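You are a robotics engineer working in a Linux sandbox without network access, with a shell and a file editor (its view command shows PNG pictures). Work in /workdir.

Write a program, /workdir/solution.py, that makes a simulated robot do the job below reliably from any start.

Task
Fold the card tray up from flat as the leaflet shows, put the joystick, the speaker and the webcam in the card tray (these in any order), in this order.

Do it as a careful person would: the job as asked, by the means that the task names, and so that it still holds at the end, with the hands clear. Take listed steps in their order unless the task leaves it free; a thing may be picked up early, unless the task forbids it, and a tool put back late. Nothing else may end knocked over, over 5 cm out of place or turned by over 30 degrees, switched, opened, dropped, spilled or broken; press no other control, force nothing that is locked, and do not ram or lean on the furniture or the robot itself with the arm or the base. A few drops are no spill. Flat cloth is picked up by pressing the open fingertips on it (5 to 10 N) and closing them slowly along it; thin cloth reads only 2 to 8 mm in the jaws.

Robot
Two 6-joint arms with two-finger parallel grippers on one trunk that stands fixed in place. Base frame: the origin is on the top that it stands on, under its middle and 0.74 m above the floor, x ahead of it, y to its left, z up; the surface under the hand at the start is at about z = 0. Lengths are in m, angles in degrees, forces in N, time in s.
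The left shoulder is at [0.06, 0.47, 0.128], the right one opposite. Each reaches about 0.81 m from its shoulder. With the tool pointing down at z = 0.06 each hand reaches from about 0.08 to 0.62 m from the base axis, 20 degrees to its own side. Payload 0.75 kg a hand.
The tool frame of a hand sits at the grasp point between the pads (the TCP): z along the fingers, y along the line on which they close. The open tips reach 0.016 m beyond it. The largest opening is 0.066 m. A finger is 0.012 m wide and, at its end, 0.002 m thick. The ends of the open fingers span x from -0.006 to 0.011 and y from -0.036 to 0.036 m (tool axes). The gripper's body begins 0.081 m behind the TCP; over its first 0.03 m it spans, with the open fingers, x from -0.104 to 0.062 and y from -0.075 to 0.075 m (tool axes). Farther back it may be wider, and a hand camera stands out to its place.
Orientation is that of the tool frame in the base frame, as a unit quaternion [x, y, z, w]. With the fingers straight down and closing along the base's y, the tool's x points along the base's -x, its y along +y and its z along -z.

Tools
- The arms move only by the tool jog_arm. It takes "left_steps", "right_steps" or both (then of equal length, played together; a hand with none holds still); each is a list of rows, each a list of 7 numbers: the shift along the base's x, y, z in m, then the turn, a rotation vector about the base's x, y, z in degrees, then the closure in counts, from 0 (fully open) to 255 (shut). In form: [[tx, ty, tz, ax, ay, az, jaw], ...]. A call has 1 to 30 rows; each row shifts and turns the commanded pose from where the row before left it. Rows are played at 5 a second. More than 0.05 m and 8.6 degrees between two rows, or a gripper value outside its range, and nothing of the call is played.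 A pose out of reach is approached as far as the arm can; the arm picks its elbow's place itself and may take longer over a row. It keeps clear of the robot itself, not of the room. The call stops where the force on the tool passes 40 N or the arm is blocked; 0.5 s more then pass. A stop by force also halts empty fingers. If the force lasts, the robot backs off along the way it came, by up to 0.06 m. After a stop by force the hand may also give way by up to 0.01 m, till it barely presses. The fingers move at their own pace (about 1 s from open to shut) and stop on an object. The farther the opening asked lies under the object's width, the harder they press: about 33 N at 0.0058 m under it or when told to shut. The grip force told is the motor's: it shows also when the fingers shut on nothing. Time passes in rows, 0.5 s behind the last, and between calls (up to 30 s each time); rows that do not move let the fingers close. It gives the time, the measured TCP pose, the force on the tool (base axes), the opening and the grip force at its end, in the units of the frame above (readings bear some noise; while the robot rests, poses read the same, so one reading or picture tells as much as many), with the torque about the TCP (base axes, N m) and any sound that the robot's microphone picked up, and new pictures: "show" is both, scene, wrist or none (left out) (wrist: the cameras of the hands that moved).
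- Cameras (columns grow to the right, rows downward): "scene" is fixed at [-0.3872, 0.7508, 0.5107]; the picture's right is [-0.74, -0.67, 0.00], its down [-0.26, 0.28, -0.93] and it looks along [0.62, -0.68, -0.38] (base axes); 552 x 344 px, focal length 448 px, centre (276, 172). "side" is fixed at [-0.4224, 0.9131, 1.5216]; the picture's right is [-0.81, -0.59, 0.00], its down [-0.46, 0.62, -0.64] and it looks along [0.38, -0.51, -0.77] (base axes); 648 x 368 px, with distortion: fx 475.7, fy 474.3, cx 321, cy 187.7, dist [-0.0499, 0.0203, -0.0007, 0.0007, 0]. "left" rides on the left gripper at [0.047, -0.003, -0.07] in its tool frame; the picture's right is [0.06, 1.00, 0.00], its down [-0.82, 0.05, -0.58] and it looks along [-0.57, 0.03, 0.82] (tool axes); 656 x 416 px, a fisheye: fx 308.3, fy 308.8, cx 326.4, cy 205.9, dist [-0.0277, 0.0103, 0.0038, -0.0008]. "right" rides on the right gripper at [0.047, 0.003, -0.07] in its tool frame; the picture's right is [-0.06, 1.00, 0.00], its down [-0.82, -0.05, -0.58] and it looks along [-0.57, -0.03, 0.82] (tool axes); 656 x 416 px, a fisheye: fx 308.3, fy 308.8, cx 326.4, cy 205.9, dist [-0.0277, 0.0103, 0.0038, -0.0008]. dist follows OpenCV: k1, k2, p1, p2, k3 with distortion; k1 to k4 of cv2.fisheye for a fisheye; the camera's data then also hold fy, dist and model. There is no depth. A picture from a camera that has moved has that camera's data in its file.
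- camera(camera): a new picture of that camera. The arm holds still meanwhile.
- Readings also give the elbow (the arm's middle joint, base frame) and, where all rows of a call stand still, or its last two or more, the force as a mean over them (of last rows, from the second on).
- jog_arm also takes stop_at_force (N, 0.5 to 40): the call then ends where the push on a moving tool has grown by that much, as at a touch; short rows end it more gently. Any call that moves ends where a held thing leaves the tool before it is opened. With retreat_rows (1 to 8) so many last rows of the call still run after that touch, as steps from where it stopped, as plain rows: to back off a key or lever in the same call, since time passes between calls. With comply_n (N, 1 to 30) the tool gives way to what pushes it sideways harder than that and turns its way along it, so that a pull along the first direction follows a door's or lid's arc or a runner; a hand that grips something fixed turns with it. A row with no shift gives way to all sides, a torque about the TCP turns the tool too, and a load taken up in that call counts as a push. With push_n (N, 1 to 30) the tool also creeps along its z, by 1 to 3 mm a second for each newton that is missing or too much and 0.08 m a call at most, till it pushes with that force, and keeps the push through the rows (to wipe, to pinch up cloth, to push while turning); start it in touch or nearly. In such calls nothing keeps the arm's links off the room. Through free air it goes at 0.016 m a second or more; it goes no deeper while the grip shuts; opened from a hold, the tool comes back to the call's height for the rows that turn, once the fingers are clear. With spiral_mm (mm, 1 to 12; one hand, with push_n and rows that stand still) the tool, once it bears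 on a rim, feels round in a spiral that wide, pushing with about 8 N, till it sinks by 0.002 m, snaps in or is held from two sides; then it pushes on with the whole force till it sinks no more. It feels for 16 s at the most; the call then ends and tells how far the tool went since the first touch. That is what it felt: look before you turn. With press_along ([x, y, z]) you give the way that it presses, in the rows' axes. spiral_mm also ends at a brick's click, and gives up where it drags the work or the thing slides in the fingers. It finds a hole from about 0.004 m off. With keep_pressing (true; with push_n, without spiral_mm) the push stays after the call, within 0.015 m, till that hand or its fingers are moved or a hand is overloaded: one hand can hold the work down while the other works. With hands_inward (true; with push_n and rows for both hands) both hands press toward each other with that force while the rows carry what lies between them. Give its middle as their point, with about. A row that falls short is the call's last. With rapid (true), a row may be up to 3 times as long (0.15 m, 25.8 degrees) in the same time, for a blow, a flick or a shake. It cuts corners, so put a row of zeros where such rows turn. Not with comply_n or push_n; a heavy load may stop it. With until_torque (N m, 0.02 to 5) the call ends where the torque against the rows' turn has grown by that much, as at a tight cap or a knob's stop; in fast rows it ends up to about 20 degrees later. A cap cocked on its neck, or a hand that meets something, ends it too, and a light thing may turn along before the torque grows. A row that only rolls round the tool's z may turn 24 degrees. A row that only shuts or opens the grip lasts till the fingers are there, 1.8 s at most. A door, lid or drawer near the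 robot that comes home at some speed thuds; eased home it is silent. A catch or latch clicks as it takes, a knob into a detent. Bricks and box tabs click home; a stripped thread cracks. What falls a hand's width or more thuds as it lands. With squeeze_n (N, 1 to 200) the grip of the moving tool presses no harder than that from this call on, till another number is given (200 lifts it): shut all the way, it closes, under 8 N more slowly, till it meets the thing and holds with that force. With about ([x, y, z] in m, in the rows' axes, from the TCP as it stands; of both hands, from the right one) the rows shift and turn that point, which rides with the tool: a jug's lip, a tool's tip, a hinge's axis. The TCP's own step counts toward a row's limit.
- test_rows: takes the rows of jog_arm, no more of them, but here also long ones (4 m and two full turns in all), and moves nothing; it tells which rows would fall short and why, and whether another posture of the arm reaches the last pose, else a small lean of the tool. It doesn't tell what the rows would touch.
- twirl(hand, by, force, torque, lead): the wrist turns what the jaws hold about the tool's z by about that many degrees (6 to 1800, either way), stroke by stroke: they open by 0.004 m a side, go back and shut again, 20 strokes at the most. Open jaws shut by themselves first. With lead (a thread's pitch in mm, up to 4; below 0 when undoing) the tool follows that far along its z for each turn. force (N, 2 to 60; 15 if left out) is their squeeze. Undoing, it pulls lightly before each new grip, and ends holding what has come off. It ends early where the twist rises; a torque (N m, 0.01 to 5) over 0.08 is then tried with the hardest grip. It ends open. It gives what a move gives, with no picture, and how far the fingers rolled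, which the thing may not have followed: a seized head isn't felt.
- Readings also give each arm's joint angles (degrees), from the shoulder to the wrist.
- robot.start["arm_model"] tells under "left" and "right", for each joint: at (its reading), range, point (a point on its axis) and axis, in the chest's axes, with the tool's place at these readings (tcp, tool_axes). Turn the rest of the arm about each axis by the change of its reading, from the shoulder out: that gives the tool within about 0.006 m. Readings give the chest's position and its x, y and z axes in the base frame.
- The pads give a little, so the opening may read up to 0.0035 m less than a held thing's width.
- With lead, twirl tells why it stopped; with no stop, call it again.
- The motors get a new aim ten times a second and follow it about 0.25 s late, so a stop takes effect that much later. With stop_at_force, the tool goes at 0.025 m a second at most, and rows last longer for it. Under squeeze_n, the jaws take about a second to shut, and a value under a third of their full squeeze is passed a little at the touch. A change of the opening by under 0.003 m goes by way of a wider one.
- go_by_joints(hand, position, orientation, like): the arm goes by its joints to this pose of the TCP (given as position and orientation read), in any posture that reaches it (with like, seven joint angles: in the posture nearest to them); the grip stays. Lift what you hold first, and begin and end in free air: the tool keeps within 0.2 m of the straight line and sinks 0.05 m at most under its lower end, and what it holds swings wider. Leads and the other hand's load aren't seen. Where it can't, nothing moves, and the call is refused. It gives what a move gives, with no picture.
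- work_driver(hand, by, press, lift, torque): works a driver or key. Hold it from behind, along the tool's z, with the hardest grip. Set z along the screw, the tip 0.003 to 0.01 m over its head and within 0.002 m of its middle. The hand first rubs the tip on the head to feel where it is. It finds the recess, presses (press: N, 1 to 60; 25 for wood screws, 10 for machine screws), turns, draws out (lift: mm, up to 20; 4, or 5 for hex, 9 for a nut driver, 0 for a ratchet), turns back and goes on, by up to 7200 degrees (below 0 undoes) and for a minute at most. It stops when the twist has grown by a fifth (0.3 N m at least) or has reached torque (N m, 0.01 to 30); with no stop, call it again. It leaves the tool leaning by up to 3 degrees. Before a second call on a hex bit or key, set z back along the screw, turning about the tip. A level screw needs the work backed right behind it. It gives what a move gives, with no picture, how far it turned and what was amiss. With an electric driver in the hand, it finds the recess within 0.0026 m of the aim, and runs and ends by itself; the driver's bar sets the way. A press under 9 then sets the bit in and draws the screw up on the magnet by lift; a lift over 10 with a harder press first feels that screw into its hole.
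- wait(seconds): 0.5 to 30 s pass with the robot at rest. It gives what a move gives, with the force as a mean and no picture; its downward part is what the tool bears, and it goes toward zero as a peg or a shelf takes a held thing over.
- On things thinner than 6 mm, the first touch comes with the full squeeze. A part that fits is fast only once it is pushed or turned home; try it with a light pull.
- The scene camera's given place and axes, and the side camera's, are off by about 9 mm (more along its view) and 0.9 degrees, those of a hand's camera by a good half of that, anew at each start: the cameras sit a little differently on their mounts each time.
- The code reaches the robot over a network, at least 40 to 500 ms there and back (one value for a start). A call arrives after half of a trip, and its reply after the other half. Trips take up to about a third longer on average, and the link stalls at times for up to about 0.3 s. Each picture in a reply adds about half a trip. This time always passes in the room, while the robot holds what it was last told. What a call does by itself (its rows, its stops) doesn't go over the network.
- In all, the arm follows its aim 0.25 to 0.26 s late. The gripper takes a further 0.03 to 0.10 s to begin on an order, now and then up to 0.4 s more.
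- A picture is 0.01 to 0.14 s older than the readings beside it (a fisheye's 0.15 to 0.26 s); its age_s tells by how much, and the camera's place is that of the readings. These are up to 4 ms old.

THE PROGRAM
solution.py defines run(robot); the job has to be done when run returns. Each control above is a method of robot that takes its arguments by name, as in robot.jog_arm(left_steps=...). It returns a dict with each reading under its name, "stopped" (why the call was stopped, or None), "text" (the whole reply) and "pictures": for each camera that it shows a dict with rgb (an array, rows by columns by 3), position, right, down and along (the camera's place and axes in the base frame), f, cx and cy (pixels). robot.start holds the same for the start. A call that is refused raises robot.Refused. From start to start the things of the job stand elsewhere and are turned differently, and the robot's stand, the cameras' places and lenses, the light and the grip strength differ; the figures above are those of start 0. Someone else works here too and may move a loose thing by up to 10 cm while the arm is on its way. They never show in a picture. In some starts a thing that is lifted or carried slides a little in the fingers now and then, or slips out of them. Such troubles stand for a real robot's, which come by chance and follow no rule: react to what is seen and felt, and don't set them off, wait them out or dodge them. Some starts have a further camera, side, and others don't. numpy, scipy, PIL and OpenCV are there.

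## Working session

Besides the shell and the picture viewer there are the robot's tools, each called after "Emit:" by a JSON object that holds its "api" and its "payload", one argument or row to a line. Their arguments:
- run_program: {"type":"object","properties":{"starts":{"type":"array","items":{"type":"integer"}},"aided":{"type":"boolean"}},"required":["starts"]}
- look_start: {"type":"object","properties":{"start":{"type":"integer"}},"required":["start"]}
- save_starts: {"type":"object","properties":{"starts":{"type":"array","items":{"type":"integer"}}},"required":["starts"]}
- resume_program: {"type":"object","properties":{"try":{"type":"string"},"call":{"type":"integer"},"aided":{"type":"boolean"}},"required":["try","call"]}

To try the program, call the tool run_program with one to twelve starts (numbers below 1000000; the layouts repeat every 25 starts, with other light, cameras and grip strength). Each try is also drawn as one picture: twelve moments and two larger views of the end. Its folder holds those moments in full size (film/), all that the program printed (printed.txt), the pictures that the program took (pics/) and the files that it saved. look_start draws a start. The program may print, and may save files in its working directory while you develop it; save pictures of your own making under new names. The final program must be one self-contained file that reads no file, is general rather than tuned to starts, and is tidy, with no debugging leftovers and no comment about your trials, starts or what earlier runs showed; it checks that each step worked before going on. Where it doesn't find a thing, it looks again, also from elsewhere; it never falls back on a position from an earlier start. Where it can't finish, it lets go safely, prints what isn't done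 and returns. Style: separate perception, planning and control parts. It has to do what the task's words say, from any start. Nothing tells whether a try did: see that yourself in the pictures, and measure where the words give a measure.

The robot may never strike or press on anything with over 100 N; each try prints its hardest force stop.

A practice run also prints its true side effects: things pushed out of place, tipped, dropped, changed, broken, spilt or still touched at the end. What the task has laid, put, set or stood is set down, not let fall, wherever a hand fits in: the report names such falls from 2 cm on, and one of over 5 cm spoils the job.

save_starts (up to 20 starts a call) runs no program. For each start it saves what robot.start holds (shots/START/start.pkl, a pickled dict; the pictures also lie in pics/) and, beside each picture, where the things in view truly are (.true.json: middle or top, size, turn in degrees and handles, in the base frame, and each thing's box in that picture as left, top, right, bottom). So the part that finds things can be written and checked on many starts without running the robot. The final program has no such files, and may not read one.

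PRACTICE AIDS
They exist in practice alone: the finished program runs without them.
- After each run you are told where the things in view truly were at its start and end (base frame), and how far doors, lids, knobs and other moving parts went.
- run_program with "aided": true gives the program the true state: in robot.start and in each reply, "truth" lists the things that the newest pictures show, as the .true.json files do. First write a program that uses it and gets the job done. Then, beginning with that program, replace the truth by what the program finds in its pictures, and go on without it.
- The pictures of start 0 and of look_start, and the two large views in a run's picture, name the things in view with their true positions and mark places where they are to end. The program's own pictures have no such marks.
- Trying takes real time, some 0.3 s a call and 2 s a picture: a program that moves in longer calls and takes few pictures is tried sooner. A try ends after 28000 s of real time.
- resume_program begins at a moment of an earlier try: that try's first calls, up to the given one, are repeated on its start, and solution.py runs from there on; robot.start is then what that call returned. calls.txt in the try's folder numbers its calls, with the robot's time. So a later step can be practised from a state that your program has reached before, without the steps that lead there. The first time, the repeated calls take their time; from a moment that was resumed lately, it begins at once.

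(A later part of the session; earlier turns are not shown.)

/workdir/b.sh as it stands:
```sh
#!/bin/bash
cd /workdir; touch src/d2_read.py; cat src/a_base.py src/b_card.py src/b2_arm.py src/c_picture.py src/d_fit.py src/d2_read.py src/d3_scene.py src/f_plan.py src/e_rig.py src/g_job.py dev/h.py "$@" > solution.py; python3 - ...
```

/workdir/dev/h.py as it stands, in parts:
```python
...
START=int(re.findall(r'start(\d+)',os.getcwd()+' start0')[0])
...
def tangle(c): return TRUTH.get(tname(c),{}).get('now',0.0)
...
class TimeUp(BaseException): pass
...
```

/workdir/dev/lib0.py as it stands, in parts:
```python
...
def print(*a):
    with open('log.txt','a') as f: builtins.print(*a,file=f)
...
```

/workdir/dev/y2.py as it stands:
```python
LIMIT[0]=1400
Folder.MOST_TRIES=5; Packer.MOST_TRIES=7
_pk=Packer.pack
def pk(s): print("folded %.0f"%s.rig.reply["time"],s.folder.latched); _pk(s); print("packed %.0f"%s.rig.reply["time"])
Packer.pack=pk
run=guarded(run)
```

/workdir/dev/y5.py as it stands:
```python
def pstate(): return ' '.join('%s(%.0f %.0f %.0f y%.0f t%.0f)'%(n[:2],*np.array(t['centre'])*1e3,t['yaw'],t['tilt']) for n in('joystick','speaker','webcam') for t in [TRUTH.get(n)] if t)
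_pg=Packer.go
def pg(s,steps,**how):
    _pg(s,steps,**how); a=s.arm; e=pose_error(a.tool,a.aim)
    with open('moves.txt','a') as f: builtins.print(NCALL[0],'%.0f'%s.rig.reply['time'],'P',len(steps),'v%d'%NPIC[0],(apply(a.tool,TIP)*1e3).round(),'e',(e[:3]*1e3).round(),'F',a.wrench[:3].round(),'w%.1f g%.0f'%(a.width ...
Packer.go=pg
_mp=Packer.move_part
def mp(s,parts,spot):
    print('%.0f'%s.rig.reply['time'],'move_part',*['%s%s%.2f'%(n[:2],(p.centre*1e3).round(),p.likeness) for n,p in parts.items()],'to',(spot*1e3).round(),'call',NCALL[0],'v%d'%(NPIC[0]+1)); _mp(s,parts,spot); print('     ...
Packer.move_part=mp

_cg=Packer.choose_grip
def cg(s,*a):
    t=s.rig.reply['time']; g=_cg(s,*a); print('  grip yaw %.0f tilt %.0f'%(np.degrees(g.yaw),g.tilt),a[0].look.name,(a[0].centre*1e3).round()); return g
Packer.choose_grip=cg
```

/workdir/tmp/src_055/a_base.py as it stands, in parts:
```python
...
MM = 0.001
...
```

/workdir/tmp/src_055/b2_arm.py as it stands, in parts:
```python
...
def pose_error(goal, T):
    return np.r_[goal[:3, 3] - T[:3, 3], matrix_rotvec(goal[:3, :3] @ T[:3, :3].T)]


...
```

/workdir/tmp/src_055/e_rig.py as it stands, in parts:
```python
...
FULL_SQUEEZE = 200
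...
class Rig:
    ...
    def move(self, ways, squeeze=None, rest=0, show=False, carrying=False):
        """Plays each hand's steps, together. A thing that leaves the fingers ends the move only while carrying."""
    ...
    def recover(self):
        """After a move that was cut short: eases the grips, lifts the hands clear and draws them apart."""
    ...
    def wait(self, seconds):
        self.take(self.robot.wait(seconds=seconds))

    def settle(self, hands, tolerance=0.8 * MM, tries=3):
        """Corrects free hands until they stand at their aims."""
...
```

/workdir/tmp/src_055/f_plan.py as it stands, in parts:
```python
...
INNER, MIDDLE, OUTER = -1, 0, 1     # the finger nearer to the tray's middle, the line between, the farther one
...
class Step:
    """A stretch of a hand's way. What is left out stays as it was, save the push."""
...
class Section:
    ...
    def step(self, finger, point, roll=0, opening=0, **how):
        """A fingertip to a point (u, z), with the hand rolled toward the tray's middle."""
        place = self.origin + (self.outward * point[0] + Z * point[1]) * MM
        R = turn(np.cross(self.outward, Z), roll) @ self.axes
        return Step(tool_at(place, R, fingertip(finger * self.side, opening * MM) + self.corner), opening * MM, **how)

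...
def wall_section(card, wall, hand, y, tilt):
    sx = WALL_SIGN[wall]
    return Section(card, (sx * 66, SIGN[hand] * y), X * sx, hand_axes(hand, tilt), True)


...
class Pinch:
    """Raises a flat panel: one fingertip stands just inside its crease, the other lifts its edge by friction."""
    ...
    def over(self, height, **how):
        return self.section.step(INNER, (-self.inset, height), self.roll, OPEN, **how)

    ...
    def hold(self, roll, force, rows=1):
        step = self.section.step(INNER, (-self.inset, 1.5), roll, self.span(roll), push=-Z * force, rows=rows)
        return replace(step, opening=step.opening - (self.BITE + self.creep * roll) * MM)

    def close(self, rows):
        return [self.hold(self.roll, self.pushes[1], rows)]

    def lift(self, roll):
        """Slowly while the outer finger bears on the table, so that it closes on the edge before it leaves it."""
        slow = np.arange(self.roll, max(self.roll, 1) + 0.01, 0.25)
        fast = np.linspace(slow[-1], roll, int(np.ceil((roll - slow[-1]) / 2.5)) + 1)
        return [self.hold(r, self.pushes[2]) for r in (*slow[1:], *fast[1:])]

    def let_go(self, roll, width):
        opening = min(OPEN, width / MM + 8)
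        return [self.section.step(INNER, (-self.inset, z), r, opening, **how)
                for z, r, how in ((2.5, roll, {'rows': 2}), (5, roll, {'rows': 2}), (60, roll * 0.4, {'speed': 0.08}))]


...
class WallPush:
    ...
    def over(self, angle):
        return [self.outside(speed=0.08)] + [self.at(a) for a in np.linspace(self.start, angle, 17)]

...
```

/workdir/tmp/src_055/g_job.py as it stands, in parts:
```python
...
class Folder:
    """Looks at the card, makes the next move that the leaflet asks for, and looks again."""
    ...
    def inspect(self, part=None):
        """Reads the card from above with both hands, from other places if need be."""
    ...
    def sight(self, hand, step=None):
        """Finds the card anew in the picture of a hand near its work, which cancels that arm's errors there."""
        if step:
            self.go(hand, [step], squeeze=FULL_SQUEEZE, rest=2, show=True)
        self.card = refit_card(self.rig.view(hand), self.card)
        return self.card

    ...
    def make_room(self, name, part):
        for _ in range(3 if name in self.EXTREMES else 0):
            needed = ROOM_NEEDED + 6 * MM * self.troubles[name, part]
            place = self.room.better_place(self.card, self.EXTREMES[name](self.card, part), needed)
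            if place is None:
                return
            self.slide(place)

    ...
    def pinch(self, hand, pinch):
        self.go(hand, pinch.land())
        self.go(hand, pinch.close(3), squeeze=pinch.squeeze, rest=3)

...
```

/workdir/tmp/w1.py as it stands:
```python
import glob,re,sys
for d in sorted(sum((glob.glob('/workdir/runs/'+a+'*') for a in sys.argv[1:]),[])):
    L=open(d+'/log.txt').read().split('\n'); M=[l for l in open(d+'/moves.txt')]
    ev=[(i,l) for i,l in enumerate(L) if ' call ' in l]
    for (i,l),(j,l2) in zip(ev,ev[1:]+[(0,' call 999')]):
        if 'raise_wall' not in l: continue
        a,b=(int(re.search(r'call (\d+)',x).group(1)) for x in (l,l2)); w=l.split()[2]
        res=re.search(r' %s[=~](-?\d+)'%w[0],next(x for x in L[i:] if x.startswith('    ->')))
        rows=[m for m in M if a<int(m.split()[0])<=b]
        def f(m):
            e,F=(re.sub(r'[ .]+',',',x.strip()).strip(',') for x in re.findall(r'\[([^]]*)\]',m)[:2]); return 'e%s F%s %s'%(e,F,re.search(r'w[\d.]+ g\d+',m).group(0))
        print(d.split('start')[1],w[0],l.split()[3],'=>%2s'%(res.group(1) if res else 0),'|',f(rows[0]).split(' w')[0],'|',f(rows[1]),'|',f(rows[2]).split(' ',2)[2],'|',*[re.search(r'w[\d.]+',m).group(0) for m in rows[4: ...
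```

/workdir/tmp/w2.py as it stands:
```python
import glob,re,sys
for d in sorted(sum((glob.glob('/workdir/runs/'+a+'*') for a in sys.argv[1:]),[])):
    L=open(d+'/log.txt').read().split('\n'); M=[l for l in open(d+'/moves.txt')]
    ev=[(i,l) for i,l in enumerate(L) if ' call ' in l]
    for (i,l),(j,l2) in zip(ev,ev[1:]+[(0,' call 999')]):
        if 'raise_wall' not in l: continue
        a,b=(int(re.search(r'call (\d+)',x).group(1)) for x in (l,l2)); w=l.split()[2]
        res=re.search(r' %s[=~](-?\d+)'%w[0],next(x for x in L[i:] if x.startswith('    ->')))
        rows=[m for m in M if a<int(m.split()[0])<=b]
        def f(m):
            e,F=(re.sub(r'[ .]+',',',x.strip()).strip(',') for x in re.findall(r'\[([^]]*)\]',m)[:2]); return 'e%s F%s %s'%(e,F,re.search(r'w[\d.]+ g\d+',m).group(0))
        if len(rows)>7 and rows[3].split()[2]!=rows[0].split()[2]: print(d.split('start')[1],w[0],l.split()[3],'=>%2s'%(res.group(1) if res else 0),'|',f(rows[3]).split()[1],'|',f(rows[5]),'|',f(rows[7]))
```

```bash
cd /workdir; python3 tmp/w1.py 055; python3 tmp/w2.py 055
```

```text
100 b 0 => 0 | e-1,-0,1 F1,-2,23 | e0,-0,1 F5,-7,20 w60.8 g6 | w52.3 g0 |
100 b 1 =>16 | e1,1,1 F-1,2,20 | e0,2,1 F4,-6,21 w60.3 g8 | w60.3 g8 | w60.1 w49.3
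100 f 0 => 0 | e0,-0,2 F0,1,19 | e-2,-1,2 F-2,-3,17 w61.6 g6 | w61.5 g6 | w61.5 w49.3
100 f 1 => 0 | e1,-3,2 F-2,-2,21 | e0,-3,1 F-2,-10,20 w62.3 g7 | w55.0 g0 |
100 f 2 =>17 | e-1,-0,3 F1,-0,20 | e-3,-0,2 F-1,8,18 w58.6 g9 | w55.6 g5 | w61.3 w51.7
104 b 0 =>13 | e1,1,1 F2,-3,23 | e1,1,1 F7,-6,20 w60.4 g8 | w60.1 g7 | w58.6 w48.9
104 f 0 => 0 | e-0,0,0 F-0,-6,17 | e-2,-0,1 F-2,-2,15 w60.5 g7 | w60.3 g7 | w59.4 w48.0
104 f 1 => 0 | e-2,-0,1 F0,0,18 | e-1,-0,0 F-3,-8,16 w59.5 g8 | w52.3 g0 |
104 f 2 =>19 | e-3,-1,1 F2,5,21 | e-4,-0,1 F-2,4,19 w55.7 g8 | w55.6 g7 | w62.1 w53.5
105 b 0 => 0 | e0,0,0 F2,-2,20 | e0,1,0 F6,-4,19 w60.6 g7 | w51.7 g0 |
105 b 1 =>14 | e0,0,0 F-1,-1,19 | e-0,1,1 F6,-5,20 w60.8 g8 | w60.8 g8 | w58.6 w48.3
105 f 0 =>20 | e-2,1,0 F2,2,20 | e-5,1,-0 F-2,1,18 w58.1 g7 | w58.0 g7 | w62.5 w51.5
109 b 0 => 0 | e-1,0,-1 F3,-3,23 | e-1,1,-1 F5,-6,18 w61.3 g9 | w52.8 g0 |
109 b 1 => 0 | e-1,1,-1 F2,-5,21 | e-1,1,-1 F4,-7,18 w61.5 g9 | w52.7 g0 |
109 b 2 => 0 | e-1,1,-1 F1,-2,19 | e-1,1,-0 F5,-5,17 w60.1 g9 | w51.0 g0 |
109 b 3 =>16 | e1,1,-1 F3,-4,20 | e-0,1,-0 F6,-7,17 w59.9 g9 | w59.8 g8 | w59.2 w52.7
109 f 0 =>21 | e-0,-1,1 F0,-1,19 | e-0,-1,1 F-2,-8,18 w60.4 g9 | w60.4 g8 | w62.0 w53.7
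111 b 0 =>14 | e-0,1,-0 F3,-2,25 | e-0,1,0 F6,-5,21 w60.3 g9 | w60.0 g8 | w58.4 w50.3
111 f 0 =>20 | e-3,1,2 F0,6,20 | e-2,1,2 F-1,-2,18 w57.2 g5 | w57.2 g8 | w58.8 w52.0
135 b 0 => 0 | e1,-1,2 F1,-4,19 | e3,-0,2 F4,-4,15 w59.6 g9 | w56.5 g0 | w52.2 w39.7
135 b 1 =>16 | e-1,2,1 F1,-0,30 | e0,2,1 F4,-5,27 w62.2 g10 | w62.0 g9 | w63.4 w52.1
135 f 0 =>17 | e-2,-1,0 F2,5,20 | e-5,-1,0 F-4,-7,17 w56.4 g9 | w56.3 g9 | w60.8 w52.0
100 b 1 =>16 | F3,7,12 | e-0,-2,0 F8,10,16 w59.0 g10 | e3,-4,-1 F2,-7,24 w49.3 g8
100 f 0 => 0 | F2,-2,16 | e-1,-0,1 F-5,5,16 w61.5 g10 | e4,-1,-0 F-4,-0,15 w49.3 g0
100 f 2 =>17 | F-2,-2,16 | e-2,1,1 F-8,4,14 w61.3 g10 | e-2,3,1 F-10,-2,19 w51.7 g6
104 b 0 =>13 | F0,4,19 | e1,-2,1 F4,8,24 w58.4 g11 | e5,-6,-1 F1,-4,27 w48.9 g6
104 f 0 => 0 | F2,-6,9 | e-1,-0,1 F-2,5,12 w59.4 g12 | e1,-0,-0 F-6,-3,15 w48.0 g0
104 f 2 =>19 | F-0,3,21 | e-1,0,1 F-7,7,14 w62.1 g13 | e-4,0,1 F-11,3,24 w53.5 g8
105 b 1 =>14 | F2,7,19 | e0,-2,-1 F-0,3,24 w58.0 g10 | e6,-5,-2 F2,-4,21 w48.3 g8
105 f 0 =>20 | F-1,0,13 | e-2,-1,1 F-5,5,13 w62.5 g10 | e-3,-0,-0 F-7,0,15 w51.5 g7
109 b 3 =>16 | F2,5,18 | e-0,-1,1 F5,12,20 w59.3 g10 | e2,-4,-0 F2,-4,25 w52.7 g9
109 f 0 =>21 | F1,-0,15 | e1,2,-0 F-5,10,16 w62.0 g10 | e-0,2,-0 F-6,1,20 w53.7 g9
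111 b 0 =>14 | F-1,-2,20 | e-0,-2,1 F0,3,23 w57.9 g12 | e3,-5,-0 F0,-6,27 w50.3 g10
111 f 0 =>20 | F-3,4,19 | e-1,2,-0 F0,-3,12 w58.1 g11 | e-2,2,-0 F-8,2,19 w52.0 g8
135 b 0 => 0 | F2,5,14 | e-9,0,-1 F-7,-5,26 w46.0 g5 | e-8,-2,-3 F-2,-4,22 w39.7 g0
135 b 1 =>16 | F3,2,19 | e-2,-2,-0 F7,12,15 w63.4 g10 | e4,-4,-1 F1,-5,22 w52.1 g7
135 f 0 =>17 | F-2,-3,14 | e-1,1,0 F-3,-7,13 w60.8 g10 | e-5,1,-0 F-5,4,20 w52.0 g6
```

View /workdir/runs/055_start135/film.png

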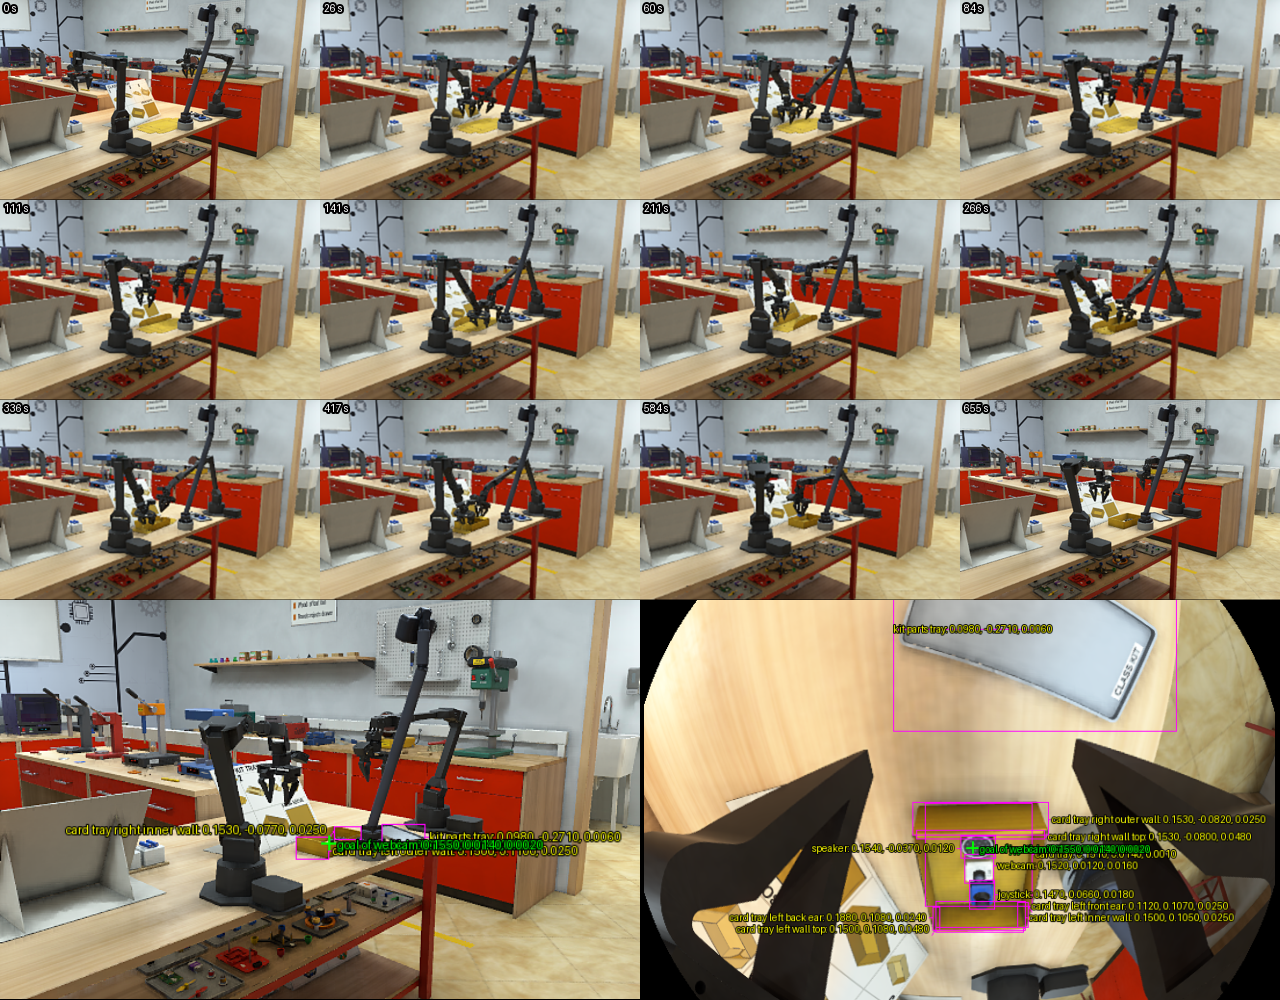

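```bash
cd /workdir; cat > dev/y9.py <<'EOF'

def fold(s):
    s.inspect(); rig=s.rig; wall='back'; hand='left'
    s.make_room('raise_wall',wall)
    order=[0,1,2,3]; order=order[START%4:]+order[:START%4]; order=order+order[::-1]
    def note(): e=pose_error(a.tool,a.aim); o.append('e%.0f r%.1f F%.0f,%.0f w%.1f g%.0f'%(e[0]*1e3,np.degrees(e[4]),a.wrench[0],a.wrench[2],a.width*1e3,a.grip))
    for k in order:
        inset,roll=((14,-1.4),(15,-0.7),(15,-0.7),(17,-2.1))[k]
        mk=lambda c: Pinch(wall_section(c,wall,hand,82,3),47.2,inset,roll,(18,28,28),8)
        try:
            p=mk(s.sight(hand,mk(s.card).over(55))); b0=tangle('back')
            rig.move({hand:[p.over(9.5,speed=0.06)]},rest=1); rig.settle([hand],1.2*MM,2)
            a=rig.arms[hand]; o=[]
            s.pinch(hand,p); note()
            if k==1:
                w0=a.width
                while p.roll>-3.2 and a.width>w0-0.9*MM:
                    p=replace(p,roll=p.roll-0.4); rig.move({hand:p.close(1)})
                o.append('dip%.1f'%p.roll); note()
            if k==2:
                p=replace(p,roll=-2.3); rig.move({hand:p.close(3)}); note()
            rig.move({hand:p.lift(3.5)},rest=1); note(); rig.wait(4)
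            rig.move({hand:[p.hold(3.5,28)]},show=True)
            print('T',k,int(tangle('back')>3),'b%.1f>%.1f'%(b0,tangle('back')),' | '.join(o),'w%.1f'%(a.width*1e3))
            rig.move({hand:p.let_go(3.5,a.width)[:2]},squeeze=FULL_SQUEEZE)
            flat=lambda z,**h: p.section.step(MIDDLE,(35,z),0,10,**h)
            rig.move({hand:[p.over(15),flat(15),flat(1.5,speed=0.04),Step(push=-Z*12,rows=6),flat(1.5,rows=2),flat(20)]})
        except Failure as t: print('T',k,'trouble:',t); s.rig.recover(); s.inspect()
    raise TimeUp()
Folder.fold=fold
EOF
./b.sh dev/y1.py dev/y5.py dev/y9.py dev/y2.py
```

```text
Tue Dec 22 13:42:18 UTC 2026
```

Emit:
{"api": "run_program", "payload": {
  "starts": [109,100,105,135,122],
  "aided": true
}}

```text
start 109: the program ran to its end; ended at 228 s after 105 calls; force stops 0; side effects: none; picture: runs/056_start109/film.png
truly, at the start (base frame, m): card tray middle [0.166, 0.108, 0.001], turned -95.0 degrees; joystick middle [0.194, -0.291, 0.02], turned 31.0 degrees; card tray inside top [0.17, 0.108, 0.002], turned -95.0 degrees; speaker middle [0.161, -0.236, 0.014], turned 31.0 degrees; webcam middle [0.126, -0.178, 0.018], turned 31.0 degrees; purple plug middle [0.536, 0.501, 0.007], turned 90.0 degrees; purple plug middle [0.536, 0.559, 0.007], turned 90.0 degrees; yellow plug middle [0.538, 0.617, 0.007], turned 90.0 degrees; yellow plug middle [0.538, 0.675, 0.007], turned 90.0 degrees; kit parts tray middle [0.163, -0.24, 0.006], turned 31.0 degrees; purple lead middle [0.648, 0.53, 0.003]; folding leaflet middle [0.406, -0.015, 0.133], turned -96.0 degrees; card tray left back ear middle [0.264, 0.223, 0.001], turned to 0.0 degrees (shut 90.0, open 0.0); card tray left inner wall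 middle [0.18, 0.278, 0.001], turned to 0.0 degrees (shut 90.0, open 0.0); white plug middle [0.536, 0.733, 0.007], turned 90.0 degrees; card tray left wall top middle [0.178, 0.253, 0.001], turned to 0.0 degrees (shut 90.0, open 0.0)
truly, at the end (base frame, m): card tray middle [0.152, 0.123, 0.001], turned -92.0 degrees; joystick middle [0.194, -0.291, 0.02], turned 31.0 degrees; card tray inside top [0.156, 0.123, 0.002], turned -92.0 degrees; speaker middle [0.161, -0.236, 0.014], turned 31.0 degrees; webcam middle [0.126, -0.178, 0.018], turned 31.0 degrees; card tray left back ear middle [0.244, 0.243, 0.001], turned to 0.2 degrees (shut 90.0, open 0.0); card tray back wall middle [0.241, 0.12, 0.001], turned to -0.0 degrees (shut 90.0, open 0.0); card tray left outer wall middle [0.156, 0.243, 0.001], turned to 0.1 degrees (shut 90.0, open 0.0); card tray left wall top middle [0.157, 0.269, 0.001], turned to -0.0 degrees (shut 90.0, open 0.0); card tray left inner wall middle [0.158, 0.294, 0.001], turned to -0.0 degrees (shut 90.0, open 0.0); card tray right inner wall middle [0.145, -0.047, 0.001], turned to -0.0 degrees (shut 90.0, open 0.0); card tray right wall top middle [0.146, -0.022, 0.001], turned to -0.0 degrees (shut 90.0, open 0.0); card tray right outer wall middle [0.147, 0.004, 0.001], turned to 0.1 degrees (shut 90.0, open 0.0); card tray right back ear middle [0.235, -0.002, 0.001], turned to 0.3 degrees (shut 90.0, open 0.0); card tray right front ear middle [0.059, 0.004, 0.001], turned to 0.2 degrees (shut 90.0, open 0.0); card tray left front ear middle [0.068, 0.249, 0.001], turned to 0.0 degrees (shut 90.0, open 0.0)
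truly, parts that move: card tray left back ear turns from 90 (shut) to 0 (open) degrees: 0 at the start, 0 to 0.2 on the way, 0.2 at the end; card tray left inner wall turns from 90 (shut) to 0 (open) degrees: 0 at the start, 0 to 0 on the way, -0 at the end; card tray left wall top turns from 90 (shut) to 0 (open) degrees: 0 at the start, 0 to 0 on the way, -0 at the end; card tray left outer wall turns from 90 (shut) to 0 (open) degrees: 0 at the start, 0 to 0.1 on the way, 0.1 at the end; card tray left front ear turns from 90 (shut) to 0 (open) degrees: 0 at the start, 0 to 0 on the way, 0 at the end; card tray front wall turns from 90 (shut) to 0 (open) degrees: 0 at the start, 0 to 0.1 on the way, 0.1 at the end; card tray back wall turns from 90 (shut) to 0 (open) degrees: 0 at the start, 0 to 7.2 on the way, -0 at the end; card tray right inner wall turns from 90 (shut) to 0 (open) degrees: 0 at the start, 0 to 0 on the way, -0 at the end

start 100: the program ran to its end; ended at 248 s after 97 calls; force stops 0; side effects: none; picture: runs/056_start100/film.png
truly, at the start (base frame, m): card tray middle [0.133, 0.041, 0.001], turned -94.0 degrees; joystick middle [0.126, -0.238, 0.02], turned -110.0 degrees; card tray inside top [0.137, 0.041, 0.002], turned -94.0 degrees; speaker middle [0.186, -0.26, 0.014], turned -110.0 degrees; webcam middle [0.25, -0.283, 0.018], turned -110.0 degrees; purple plug middle [0.536, 0.501, 0.007], turned 90.0 degrees; purple plug middle [0.536, 0.559, 0.007], turned 90.0 degrees; yellow plug middle [0.538, 0.617, 0.007], turned 90.0 degrees; yellow plug middle [0.538, 0.675, 0.007], turned 90.0 degrees; purple lead middle [0.648, 0.53, 0.003]; kit parts tray middle [0.182, -0.258, 0.006], turned -110.0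 degrees; yellow lead middle [0.648, 0.646, 0.003]; wiring chart middle [0.286, 0.82, 0.133], turned 90.0 degrees; folding leaflet middle [0.412, 0.075, 0.133], turned -95.0 degrees; card tray left back ear middle [0.23, 0.157, 0.001], turned to 0.0 degrees (shut 90.0, open 0.0); card tray left inner wall middle [0.145, 0.212, 0.001], turned to 0.0 degrees (shut 90.0, open 0.0)
truly, at the end (base frame, m): card tray middle [0.115, 0.056, 0.001], turned -90.0 degrees; joystick middle [0.126, -0.238, 0.02], turned -110.0 degrees; card tray inside top [0.119, 0.056, 0.002], turned -90.0 degrees; speaker middle [0.186, -0.26, 0.014], turned -110.0 degrees; webcam middle [0.25, -0.283, 0.018], turned -110.0 degrees; card tray left back ear middle [0.203, 0.178, 0.001], turned to 0.3 degrees (shut 90.0, open 0.0); card tray back wall middle [0.204, 0.055, 0.001], turned to -0.0 degrees (shut 90.0, open 0.0); card tray left outer wall middle [0.115, 0.175, 0.001], turned to 0.1 degrees (shut 90.0, open 0.0); card tray left wall top middle [0.115, 0.201, 0.001], turned to -0.0 degrees (shut 90.0, open 0.0); card tray left inner wall middle [0.115, 0.226, 0.001], turned to -0.0 degrees (shut 90.0, open 0.0); card tray right inner wall middle [0.114, -0.115, 0.001], turned to -0.0 degrees (shut 90.0, open 0.0); card tray right wall top middle [0.114, -0.09, 0.001], turned to -0.1 degrees (shut 90.0, open 0.0); card tray right outer wall middle [0.114, -0.064, 0.001], turned to 0.1 degrees (shut 90.0, open 0.0); card tray right back ear middle [0.202, -0.067, 0.001], turned to 0.3 degrees (shut 90.0, open 0.0); card tray right front ear middle [0.026, -0.067, 0.001], turned to 0.3 degrees (shut 90.0, open 0.0); card tray left front ear middle [0.027, 0.178, 0.001], turned to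 0.1 degrees (shut 90.0, open 0.0)
truly, parts that move: card tray left back ear turns from 90 (shut) to 0 (open) degrees: 0 at the start, 0 to 0.3 on the way, 0.3 at the end; card tray left inner wall turns from 90 (shut) to 0 (open) degrees: 0 at the start, 0 to 0 on the way, -0 at the end; card tray left wall top turns from 90 (shut) to 0 (open) degrees: 0 at the start, 0 to 0 on the way, -0 at the end; card tray left outer wall turns from 90 (shut) to 0 (open) degrees: 0 at the start, 0 to 0.1 on the way, 0.1 at the end; card tray left front ear turns from 90 (shut) to 0 (open) degrees: 0 at the start, 0 to 0.1 on the way, 0.1 at the end; card tray right inner wall turns from 90 (shut) to 0 (open) degrees: 0 at the start, 0 to 0 on the way, -0 at the end; card tray right wall top turns from 90 (shut) to 0 (open) degrees: 0 at the start, -0.1 to 0 on the way, -0.1 at the end; card tray right back ear turns from 90 (shut) to 0 (open) degrees: 0 at the start, 0 to 0.4 on the way, 0.3 at the end

start 105: the program ran to its end; ended at 202 s after 96 calls; force stops 0; side effects: none; picture: runs/056_start105/film.png
truly, at the start (base frame, m): card tray middle [0.165, 0.062, 0.001], turned -90.0 degrees; joystick middle [0.184, -0.221, 0.02], turned 136.0 degrees; card tray inside top [0.169, 0.062, 0.002], turned -90.0 degrees; speaker middle [0.139, -0.267, 0.014], turned 136.0 degrees; webcam middle [0.092, -0.316, 0.018], turned 136.0 degrees; purple plug middle [0.536, 0.501, 0.007], turned 90.0 degrees; purple plug middle [0.536, 0.559, 0.007], turned 90.0 degrees; kit parts tray middle [0.142, -0.264, 0.006], turned 136.0 degrees; purple lead middle [0.648, 0.53, 0.003]; white plug middle [0.536, 0.733, 0.007], turned 90.0 degrees; yellow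 lead middle [0.648, 0.646, 0.003]; wiring chart middle [0.286, 0.82, 0.133], turned 90.0 degrees; card tray left back ear middle [0.253, 0.184, 0.001], turned to 0.0 degrees (shut 90.0, open 0.0); card tray right inner wall middle [0.165, -0.109, 0.001], turned to 0.0 degrees (shut 90.0, open 0.0); card tray left inner wall middle [0.165, 0.233, 0.001], turned to 0.0 degrees (shut 90.0, open 0.0); folding leaflet middle [0.425, 0.086, 0.133], turned -97.0 degrees
truly, at the end (base frame, m): card tray middle [0.153, 0.073, 0.001], turned -86.0 degrees; joystick middle [0.184, -0.221, 0.02], turned 136.0 degrees; card tray inside top [0.157, 0.073, 0.002], turned -86.0 degrees; speaker middle [0.139, -0.267, 0.014], turned 136.0 degrees; webcam middle [0.092, -0.316, 0.018], turned 136.0 degrees; card tray left back ear middle [0.233, 0.201, 0.001], turned to 0.3 degrees (shut 90.0, open 0.0); card tray back wall middle [0.242, 0.078, 0.001], turned to -0.0 degrees (shut 90.0, open 0.0); card tray left outer wall middle [0.145, 0.192, 0.001], turned to 0.1 degrees (shut 90.0, open 0.0); card tray left wall top middle [0.143, 0.218, 0.001], turned to -0.0 degrees (shut 90.0, open 0.0); card tray left inner wall middle [0.142, 0.243, 0.001], turned to -0.0 degrees (shut 90.0, open 0.0); card tray right inner wall middle [0.164, -0.098, 0.001], turned to -0.0 degrees (shut 90.0, open 0.0); card tray right wall top middle [0.162, -0.072, 0.001], turned to -0.0 degrees (shut 90.0, open 0.0); card tray right outer wall middle [0.16, -0.047, 0.001], turned to 0.0 degrees (shut 90.0, open 0.0); folding leaflet middle [0.425, 0.086, 0.133], turned -97.0 degrees; card tray right back ear middle [0.249, -0.044, 0.001], turned to -0.0 degrees (shut 90.0, open 0.0); card tray right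 front ear middle [0.073, -0.055, 0.001], turned to 0.2 degrees (shut 90.0, open 0.0)
truly, parts that move: card tray left back ear turns from 90 (shut) to 0 (open) degrees: 0 at the start, 0 to 0.3 on the way, 0.3 at the end; card tray right inner wall turns from 90 (shut) to 0 (open) degrees: 0 at the start, 0 to 0 on the way, -0 at the end; card tray left inner wall turns from 90 (shut) to 0 (open) degrees: 0 at the start, 0 to 0 on the way, -0 at the end; card tray left wall top turns from 90 (shut) to 0 (open) degrees: 0 at the start, 0 to 0 on the way, -0 at the end; card tray left outer wall turns from 90 (shut) to 0 (open) degrees: 0 at the start, 0 to 0.1 on the way, 0.1 at the end; card tray left front ear turns from 90 (shut) to 0 (open) degrees: 0 at the start, 0 to 0.1 on the way, 0.1 at the end; card tray right wall top turns from 90 (shut) to 0 (open) degrees: 0 at the start, 0 to 0 on the way, -0 at the end; card tray right outer wall turns from 90 (shut) to 0 (open) degrees: 0 at the start, 0 to 0.2 on the way, 0 at the end

start 135: the program ran to its end; ended at 205 s after 99 calls; force stops 0; side effects: none; picture: runs/056_start135/film.png
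truly, at the start (base frame, m): card tray middle [0.143, 0.034, 0.001], turned -90.0 degrees; joystick middle [0.042, -0.25, 0.02], turned -110.0 degrees; card tray inside top [0.147, 0.034, 0.002], turned -90.0 degrees; speaker middle [0.102, -0.273, 0.014], turned -110.0 degrees; webcam middle [0.166, -0.296, 0.018], turned -110.0 degrees; purple plug middle [0.536, 0.501, 0.007], turned 90.0 degrees; purple plug middle [0.536, 0.559, 0.007], turned 90.0 degrees; yellow plug middle [0.538, 0.675, 0.007], turned 90.0 degrees; purple lead middle [0.648, 0.53, 0.003]; kit parts tray middle [0.098, -0.271, 0.006], turned -110.0 degrees; white plug middle [0.536, 0.733, 0.007], turned 90.0 degrees; yellow lead middle [0.648, 0.646, 0.003]; wiring chart middle [0.286, 0.82, 0.133], turned 90.0 degrees; folding leaflet middle [0.376, 0.095, 0.133], turned -80.0 degrees; white plug middle [0.536, 0.791, 0.007], turned 90.0 degrees; card tray right inner wall middle [0.142, -0.137, 0.001], turned to 0.0 degrees (shut 90.0, open 0.0)
truly, at the end (base frame, m): card tray middle [0.128, 0.05, 0.001], turned -87.0 degrees; joystick middle [0.042, -0.25, 0.02], turned -110.0 degrees; card tray inside top [0.132, 0.05, 0.002], turned -87.0 degrees; speaker middle [0.102, -0.273, 0.014], turned -110.0 degrees; webcam middle [0.166, -0.296, 0.018], turned -110.0 degrees; card tray left back ear middle [0.209, 0.177, 0.001], turned to 0.3 degrees (shut 90.0, open 0.0); card tray back wall middle [0.217, 0.055, 0.001], turned to -0.0 degrees (shut 90.0, open 0.0); card tray left outer wall middle [0.121, 0.169, 0.001], turned to 0.1 degrees (shut 90.0, open 0.0); card tray left wall top middle [0.119, 0.195, 0.001], turned to -0.0 degrees (shut 90.0, open 0.0); folding leaflet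 middle [0.376, 0.095, 0.133], turned -80.0 degrees; card tray left inner wall middle [0.118, 0.22, 0.001], turned to -0.0 degrees (shut 90.0, open 0.0); card tray right inner wall middle [0.138, -0.121, 0.001], turned to -0.0 degrees (shut 90.0, open 0.0); card tray right wall top middle [0.136, -0.095, 0.001], turned to -0.0 degrees (shut 90.0, open 0.0); card tray right outer wall middle [0.135, -0.07, 0.001], turned to 0.1 degrees (shut 90.0, open 0.0); card tray right back ear middle [0.223, -0.067, 0.001], turned to 0.3 degrees (shut 90.0, open 0.0); card tray right front ear middle [0.047, -0.078, 0.001], turned to 0.3 degrees (shut 90.0, open 0.0)
truly, parts that move: card tray right inner wall turns from 90 (shut) to 0 (open) degrees: 0 at the start, 0 to 0 on the way, -0 at the end; card tray left inner wall turns from 90 (shut) to 0 (open) degrees: 0 at the start, 0 to 0 on the way, -0 at the end; card tray left wall top turns from 90 (shut) to 0 (open) degrees: 0 at the start, 0 to 0 on the way, -0 at the end; card tray left outer wall turns from 90 (shut) to 0 (open) degrees: 0 at the start, 0 to 0.1 on the way, 0.1 at the end; card tray left back ear turns from 90 (shut) to 0 (open) degrees: 0 at the start, 0 to 0.3 on the way, 0.3 at the end; card tray right wall top turns from 90 (shut) to 0 (open) degrees: 0 at the start, 0 to 0 on the way, -0 at the end; card tray left front ear turns from 90 (shut) to 0 (open) degrees: 0 at the start, 0 to 0.1 on the way, 0.1 at the end; card tray right outer wall turns from 90 (shut) to 0 (open) degrees: 0 at the start, 0 to 0.3 on the way, 0.1 at the end

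start 122: the program ran to its end; ended at 231 s after 101 calls; force stops 0; side effects: none; picture: runs/056_start122/film.png
truly, at the start (base frame, m): card tray middle [0.149, 0.066, 0.001], turned -90.0 degrees; joystick middle [0.215, -0.236, 0.02], turned -115.0 degrees; card tray inside top [0.153, 0.066, 0.002], turned -90.0 degrees; speaker middle [0.273, -0.263, 0.014], turned -115.0 degrees; webcam middle [0.335, -0.291, 0.018], turned -115.0 degrees; folding leaflet middle [0.367, 0.124, 0.133], turned -88.0 degrees; card tray back wall middle [0.238, 0.066, 0.001], turned to 0.0 degrees (shut 90.0, open 0.0); card tray right back ear middle [0.236, -0.057, 0.001], turned to 0.0 degrees (shut 90.0, open 0.0); card tray right outer wall middle [0.148, -0.053, 0.001], turned to 0.0 degrees (shut 90.0, open 0.0); card tray right wall top middle [0.148, -0.079, 0.001], turned to 0.0 degrees (shut 90.0, open 0.0); kit parts tray middle [0.27, -0.261, 0.006], turned -115.0 degrees; card tray right inner wall middle [0.148, -0.105, 0.001], turned to 0.0 degrees (shut 90.0, open 0.0); card tray left back ear middle [0.237, 0.188, 0.001], turned to 0.0 degrees (shut 90.0, open 0.0); card tray left outer wall middle [0.149, 0.186, 0.001], turned to 0.0 degrees (shut 90.0, open 0.0); card tray front wall middle [0.059, 0.066, 0.001], turned to 0.0 degrees (shut 90.0, open 0.0); card tray left wall top middle [0.149, 0.211, 0.001], turned to 0.0 degrees (shut 90.0, open 0.0)
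truly, at the end (base frame, m): card tray middle [0.11, 0.083, 0.001], turned -88.0 degrees; joystick middle [0.215, -0.236, 0.02], turned -115.0 degrees; card tray inside top [0.114, 0.084, 0.002], turned -88.0 degrees; speaker middle [0.273, -0.263, 0.014], turned -115.0 degrees; webcam middle [0.335, -0.291, 0.018], turned -115.0 degrees; card tray left back ear middle [0.192, 0.21, 0.001], turned to 0.3 degrees (shut 90.0, open 0.0); card tray back wall middle [0.199, 0.087, 0.001], turned to -0.0 degrees (shut 90.0, open 0.0); card tray left outer wall middle [0.105, 0.203, 0.001], turned to 0.1 degrees (shut 90.0, open 0.0); card tray left wall top middle [0.104, 0.229, 0.001], turned to -0.0 degrees (shut 90.0, open 0.0); card tray left inner wall middle [0.102, 0.254, 0.001], turned to -0.0 degrees (shut 90.0, open 0.0); folding leaflet middle [0.367, 0.124, 0.133], turned -88.0 degrees; card tray right inner wall middle [0.117, -0.087, 0.001], turned to -0.0 degrees (shut 90.0, open 0.0); card tray right wall top middle [0.116, -0.062, 0.001], turned to -0.0 degrees (shut 90.0, open 0.0); card tray right outer wall middle [0.115, -0.036, 0.001], turned to 0.2 degrees (shut 90.0, open 0.0); card tray right front ear middle [0.027, -0.043, 0.001], turned to 0.3 degrees (shut 90.0, open 0.0); card tray right back ear middle [0.203, -0.035, 0.001], turned to 0.4 degrees (shut 90.0, open 0.0)
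truly, parts that move: card tray back wall turns from 90 (shut) to 0 (open) degrees: 0 at the start, -0.1 to 6.7 on the way, -0 at the end; card tray right back ear turns from 90 (shut) to 0 (open) degrees: 0 at the start, 0 to 0.4 on the way, 0.4 at the end; card tray right outer wall turns from 90 (shut) to 0 (open) degrees: 0 at the start, 0 to 0.3 on the way, 0.2 at the end; card tray right wall top turns from 90 (shut) to 0 (open) degrees: 0 at the start, 0 to 0 on the way, -0 at the end; card tray right inner wall turns from 90 (shut) to 0 (open) degrees: 0 at the start, 0 to 0 on the way, -0 at the end; card tray left back ear turns from 90 (shut) to 0 (open) degrees: 0 at the start, 0 to 0.3 on the way, 0.3 at the end; card tray left outer wall turns from 90 (shut) to 0 (open) degrees: 0 at the start, 0 to 0.1 on the way, 0.1 at the end; card tray front wall turns from 90 (shut) to 0 (open) degrees: 0 at the start, 0 to 0.2 on the way, 0.2 at the end
```

```bash
cd /workdir; grep -H '^T' runs/056*/log.txt | sed 's/runs.056_start//; s/.log.txt:T//' | sort -s -k2,2n | cut -c1-170
```

```text
100 0 0 b0.0>0.8 e1 r-0.1 F2,18 w60.6 g9 | e-2 r0.4 F2,22 w53.5 g0 w52.1
100 0 0 b-0.2>1.0 e0 r-0.1 F4,20 w61.9 g9 | e-5 r0.7 F3,22 w51.6 g0 w51.5
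105 0 1 b-0.0>4.2 e0 r-0.0 F4,17 w60.4 g8 | e0 r0.4 F6,18 w59.8 g6 w59.8
105 0 0 b-0.0>0.8 e-1 r-0.1 F3,20 w60.8 g9 | e-3 r0.4 F6,21 w56.5 g0 w52.8
109 0 0 b-0.0>0.1 e-1 r0.0 F5,17 w61.0 g5 | e-5 r0.6 F2,17 w51.7 g0 w51.6
109 0 0 b-0.0>0.3 e-1 r-0.2 F5,20 w61.9 g9 | e-6 r0.8 F2,21 w53.1 g0 w52.6
122 0 0 b-0.0>1.0 e0 r0.0 F5,20 w61.4 g8 | e-4 r0.8 F0,18 w52.3 g0 w52.1
122 0 1 b-0.0>5.6 e-0 r0.1 F4,16 w61.7 g8 | e0 r0.7 F5,21 w61.5 g7 w61.7
135 0 0 b-0.1>0.8 e0 r-0.2 F6,18 w61.6 g9 | e-4 r0.3 F3,17 w52.2 g0 w52.2
135 0 1 b-0.1>5.2 e2 r-0.2 F6,17 w61.4 g8 | e2 r0.6 F7,17 w61.6 g7 w61.1
100 1 0 b-0.0>0.8 e-0 r0.4 F4,17 w62.2 g6 | dip-1.5 | e1 r0.2 F-2,22 w60.2 g5 | e3 r0.5 F6,17 w56.1 g6 w52.8
100 1 0 b-0.1>1.2 e-0 r0.2 F3,19 w61.2 g5 | dip-1.9 | e3 r-0.1 F-2,25 w55.2 g4 | e2 r0.3 F5,20 w53.1 g0 w53.1
105 1 1 b0.0>6.1 e-1 r0.2 F6,18 w62.4 g5 | dip-1.5 | e1 r0.4 F-2,25 w59.6 g8 | e1 r0.5 F7,17 w59.6 g8 w59.3
105 1 0 b-0.0>0.9 e-0 r0.1 F5,19 w61.9 g6 | dip-2.3 | e3 r-0.3 F-2,26 w55.6 g8 | e1 r0.1 F5,19 w52.6 g0 w52.4
109 1 0 b0.0>0.6 e-1 r0.1 F5,21 w62.2 g8 | dip-2.7 | e0 r-0.3 F-4,26 w59.1 g5 | e-2 r0.3 F2,21 w53.0 g0 w52.5
109 1 1 b0.0>6.7 e-1 r0.1 F6,19 w62.5 g7 | dip-2.7 | e1 r-0.2 F-2,25 w57.6 g7 | e1 r0.3 F9,20 w57.2 g5 w57.2
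122 1 0 b-0.0>1.3 e0 r0.4 F5,19 w61.5 g6 | dip-2.3 | e3 r-0.2 F-1,26 w54.5 g0 | e3 r0.5 F7,18 w53.1 g0 w52.8
122 1 1 b-0.1>3.6 e-1 r0.3 F3,18 w63.0 g9 | dip-1.9 | e2 r-0.1 F-2,25 w57.6 g9 | e2 r0.6 F6,17 w55.8 g8 w55.8
135 1 1 b-0.0>5.9 e-1 r-0.0 F4,20 w63.8 g9 | dip-1.5 | e-0 r-0.2 F-5,25 w62.2 g5 | e0 r0.3 F4,18 w61.3 g8 w61.2
135 1 1 b-0.2>5.2 e0 r0.0 F4,21 w61.5 g9 | dip-1.5 | e1 r-0.2 F-4,27 w60.4 g6 | e2 r0.4 F4,19 w58.6 g6 w58.5
100 2 0 b-0.1>0.1 e0 r0.3 F1,17 w60.3 g8 | e3 r-0.4 F-3,26 w53.8 g0 | e3 r0.2 F5,18 w53.3 g0 w53.2
100 2 0 b-0.1>1.2 e-1 r0.4 F3,21 w63.4 g9 | e2 r-0.4 F-3,25 w55.4 g0 | e1 r0.5 F5,22 w52.7 g0 w52.5
105 2 1 b-0.0>6.1 e-0 r-0.0 F4,21 w61.3 g5 | e2 r-0.3 F-3,26 w56.3 g6 | e3 r0.3 F6,16 w55.3 g6 w55.3
105 2 1 b-0.0>6.1 e-1 r-0.1 F4,21 w61.3 g6 | e2 r-0.3 F-4,28 w56.6 g5 | e2 r0.0 F7,19 w54.3 g3 w54.3
109 2 1 b-0.0>7.2 e-2 r0.3 F6,16 w63.4 g10 | e-2 r-0.1 F-4,23 w63.4 g9 | e-2 r0.6 F7,15 w63.3 g8 w63.3
109 2 1 b-0.0>7.2 e-0 r0.0 F4,22 w59.8 g9 | e-0 r-0.1 F-3,26 w59.8 g9 | e-0 r0.2 F7,16 w59.7 g8 w59.7
122 2 1 b0.3>6.5 e0 r-0.0 F3,15 w62.0 g6 | e1 r-0.4 F-4,23 w60.4 g6 | e3 r0.2 F7,15 w55.4 g5 w55.4
122 2 0 b-0.0>0.5 e0 r0.2 F3,16 w60.6 g7 | e4 r-0.1 F-3,28 w53.8 g1 | e4 r0.3 F6,19 w52.5 g0 w52.4
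135 2 0 b-0.0>1.2 e0 r0.1 F4,22 w62.6 g9 | e3 r-0.3 F-4,33 w57.3 g0 | e2 r0.6 F5,20 w53.2 g0 w52.9
135 2 0 b-0.2>0.4 e-1 r0.0 F4,18 w62.2 g8 | e3 r-0.6 F-3,26 w54.4 g1 | e3 r0.1 F7,18 w53.6 g0 w53.1
100 3 0 b-0.1>0.9 e3 r-0.7 F5,22 w60.9 g8 | e0 r0.4 F4,19 w55.9 g0 w54.4
100 3 0 b-0.1>0.9 e4 r-0.5 F6,19 w58.1 g8 | e3 r0.2 F5,19 w54.9 g0 w54.6
105 3 1 b-0.0>6.4 e2 r-0.5 F6,18 w62.4 g6 | e2 r0.2 F6,18 w62.0 g6 w62.0
105 3 0 b-0.0>0.6 e1 r-0.4 F5,19 w62.3 g6 | e1 r0.3 F7,19 w62.3 g5 w55.2
109 3 0 b-0.0>0.5 e0 r-0.1 F6,18 w63.4 g9 | e-2 r0.3 F5,16 w58.5 g0 w55.0
109 3 1 b-0.0>6.7 e-0 r-0.0 F6,16 w64.2 g6 | e-0 r0.7 F6,18 w63.9 g5 w63.9
122 3 1 b-0.0>6.0 e1 r-0.4 F4,17 w59.8 g7 | e2 r0.4 F6,16 w59.3 g6 w59.3
122 3 1 b-0.0>6.7 e2 r-0.6 F5,21 w61.6 g8 | e2 r0.2 F6,17 w61.5 g7 w61.5
135 3 1 b0.0>5.7 e4 r-0.8 F4,21 w57.2 g6 | e5 r0.1 F7,18 w56.7 g6 w56.6
135 3 0 b-0.0>0.7 e8 r-0.9 F7,20 w56.6 g5 | e6 r-0.1 F8,18 w54.0 g0 w54.0
```

```bash
cd /workdir; grep -A7 'raise_flap left' runs/055_start111/log.txt runs/055_start109/log.txt -h | cut -c1-200; grep -h '^\(8[0-9]\|9[0-9]\) ' runs/055_start111/moves.txt | sed -n 1,16p; grep -h '^1[01][0-9] ' runs/055_start109/moves.txt
```

```text
198 raise_flap left 0 call 72 v36
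    -> [185.7 120.9 -11.6] (186 121 y-12) f=85 b=85 lf=-7 lb=-4 rf=-7 rb=-4 li=22 ri=16 
222 fold_ears left 0 call 80 v39
  >> stopped in row 16 (right hand): the force on the tool passed its limit at 40 N (the readin
fold_ears left: stopped in row 16 (right hand): the force on the tool passed its limit at 40 N (the readings are from after the stop); the commanded pose is now the measured one
    -> [190.3 119.7 -14.1] (190 120 y-14) f=85 b=85 lf=-3 lb=-4 rf=-7 rb=-4 li=16 ri=15 
243 slide [185. 120.   0.] call 90 v42
    -> [184.  121.6   0.2] (184 122 y0) f=85 b=85 lf=-3 lb=-4 rf=-7 rb=-4 li=16 ro=3 ri=14 
--
262 raise_flap left 0 call 100 v46
    -> [185.2 115.6 -12.4] (185 116 y-12) f=85 b=84 li=21 ri=16 
287 fold_ears left 0 call 108 v49
  >> stopped in row 26 (left hand): the held thing left the tool; the commanded pose is now the
fold_ears left: the card is not where it was
    -> [234.2 146.2 -19.6] (234 146 y-20) f=83 b=84 li=16 ri=18 
320 slide [225. 140.   0.] call 121 v53
    -> [225.4 139.3  -0.3] (225 139 y-0) f=82 b=84 li=16 ri=16 
81 225 l 1 e [ 1.  1. -0.] F [ 4. -4.  1.] w29.9 g0 
82 229 r 4 e [ 1. -0.  2.] F [-1.  2. 21.] w50.1 g0 
91 246 l 2 e [-1. -0.  1.] F [ 1. -1.  4.] w44.1 g0 
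92 250 l 1 e [-1. -1. -0.] F [ 1. -0.  4.] w0.8 g30 
94 253 l 1 e [-0. -0.  1.] F [ 0. -2. -1.] w29.8 g0 
96 258 l 1 e [ 1. -2.  0.] F [ 3. -5.  2.] w29.7 g0 
97 262 r 4 e [-2.  0.  2.] F [-1. -0. 18.] w49.8 g0 
98 268 l 21 e [ 1.  0. -0.] F [-3.  7.  1.] w4.1 g0 
101 266 l 1 e [ 0. -0.  0.] F [ 1. -0.  4.] w65.8 g0 
102 268 l 1 e [-1. -0.  0.] F [ 2. -2.  4.] w65.8 g0 
103 270 l 2 e [-1.  0. -1.] F [-1.  0. 21.] w65.7 g0 
104 272 l 1 e [-2. -0. -1.] F [-2.  6. 16.] w61.2 g9 
106 280 l 23 e [-2. -1. -1.] F [-2.  9. 22.] w55.4 g7 
107 282 l 3 e [ 1.  0. -0.] F [ 3. -7. -1.] w63.3 g0 
109 290 l 1 e [3. 1. 0.] F [ 3. -4.  2.] w30.0 g0 
110 293 r 4 e [-1. -0.  1.] F [-0.  6. 18.] w49.8 g0 
111 299 l 21 e [11. 19. -5.] F [ 2. -7. -1.] w4.3 g3 
113 308 l 9 e [8. 3. 1.] F [-2. -2. -6.] w3.2 g0 
114 310 l 1 e [6. 6. 1.] F [-7.  3. -1.] w30.7 g0 
```

```bash
cd /workdir; sed -n '108,116p' runs/055_start109/calls.txt | cut -c1-330; echo; sed -n '80,86p' runs/055_start111/calls.txt | cut -c1-330; ls runs/055_start111/film runs/055_start109/film; grep -n 'passed its limit' runs/048_start122/calls.txt | cut -c1-300; grep -B3 -A3 'passed its' runs/048_start122/log.txt | cut -c1-160
```

```text
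108 286.9 s jog_arm
109 289.7 s jog_arm
110 293.4 s jog_arm
111 299.3 s jog_arm
112 305.0 s wait
113 307.8 s jog_arm
114 309.5 s jog_arm
115 311.4 s jog_arm
116 312.4 s jog_arm

80 222.5 s jog_arm
81 225.2 s jog_arm
82 228.8 s jog_arm
83 232.5 s jog_arm
84 234.9 s jog_arm
85 235.8 s jog_arm
86 238.0 s jog_arm
runs/055_start109/film:
00_0s.png
01_40s.png
02_62s.png
03_97s.png
04_130s.png
05_189s.png
06_242s.png
07_348s.png
08_435s.png
09_609s.png
10_716s.png
11_809s.png

runs/055_start111/film:
00_0s.png
01_28s.png
02_58s.png
03_97s.png
04_124s.png
05_158s.png
06_203s.png
07_258s.png
08_323s.png
09_451s.png
10_561s.png
11_695s.png
343 slide [160. 120.   0.] call 114 v49
    -> [160.9 118.    0.3] (161 118 y0) f=86 b=86 lf=-10 lb=-7 rf=-10 rb=-8 li=22 ri=16 
358 fold_ears left 0 call 119 v51
  >> stopped in row 26 (left hand): the force on the tool passed its limit at 41 N (the reading
fold_ears left: stopped in row 26 (left hand): the force on the tool passed its limit at 41 N (the readings are from after the stop); the commanded pose is now 
    -> [175.  108.3  -9.7] (175 108 y-10) f=87 b=85 lf=-8 rf=-10 rb=-8 li=17 ri=16 
382 slide [145. 110.  -4.] call 129 v54
    -> [145.  107.9  -3.7] (145 108 y-4) f=86 b=86 lf=-8 lb=-3 rf=-10 rb=-8 li=17 ri=16 
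```

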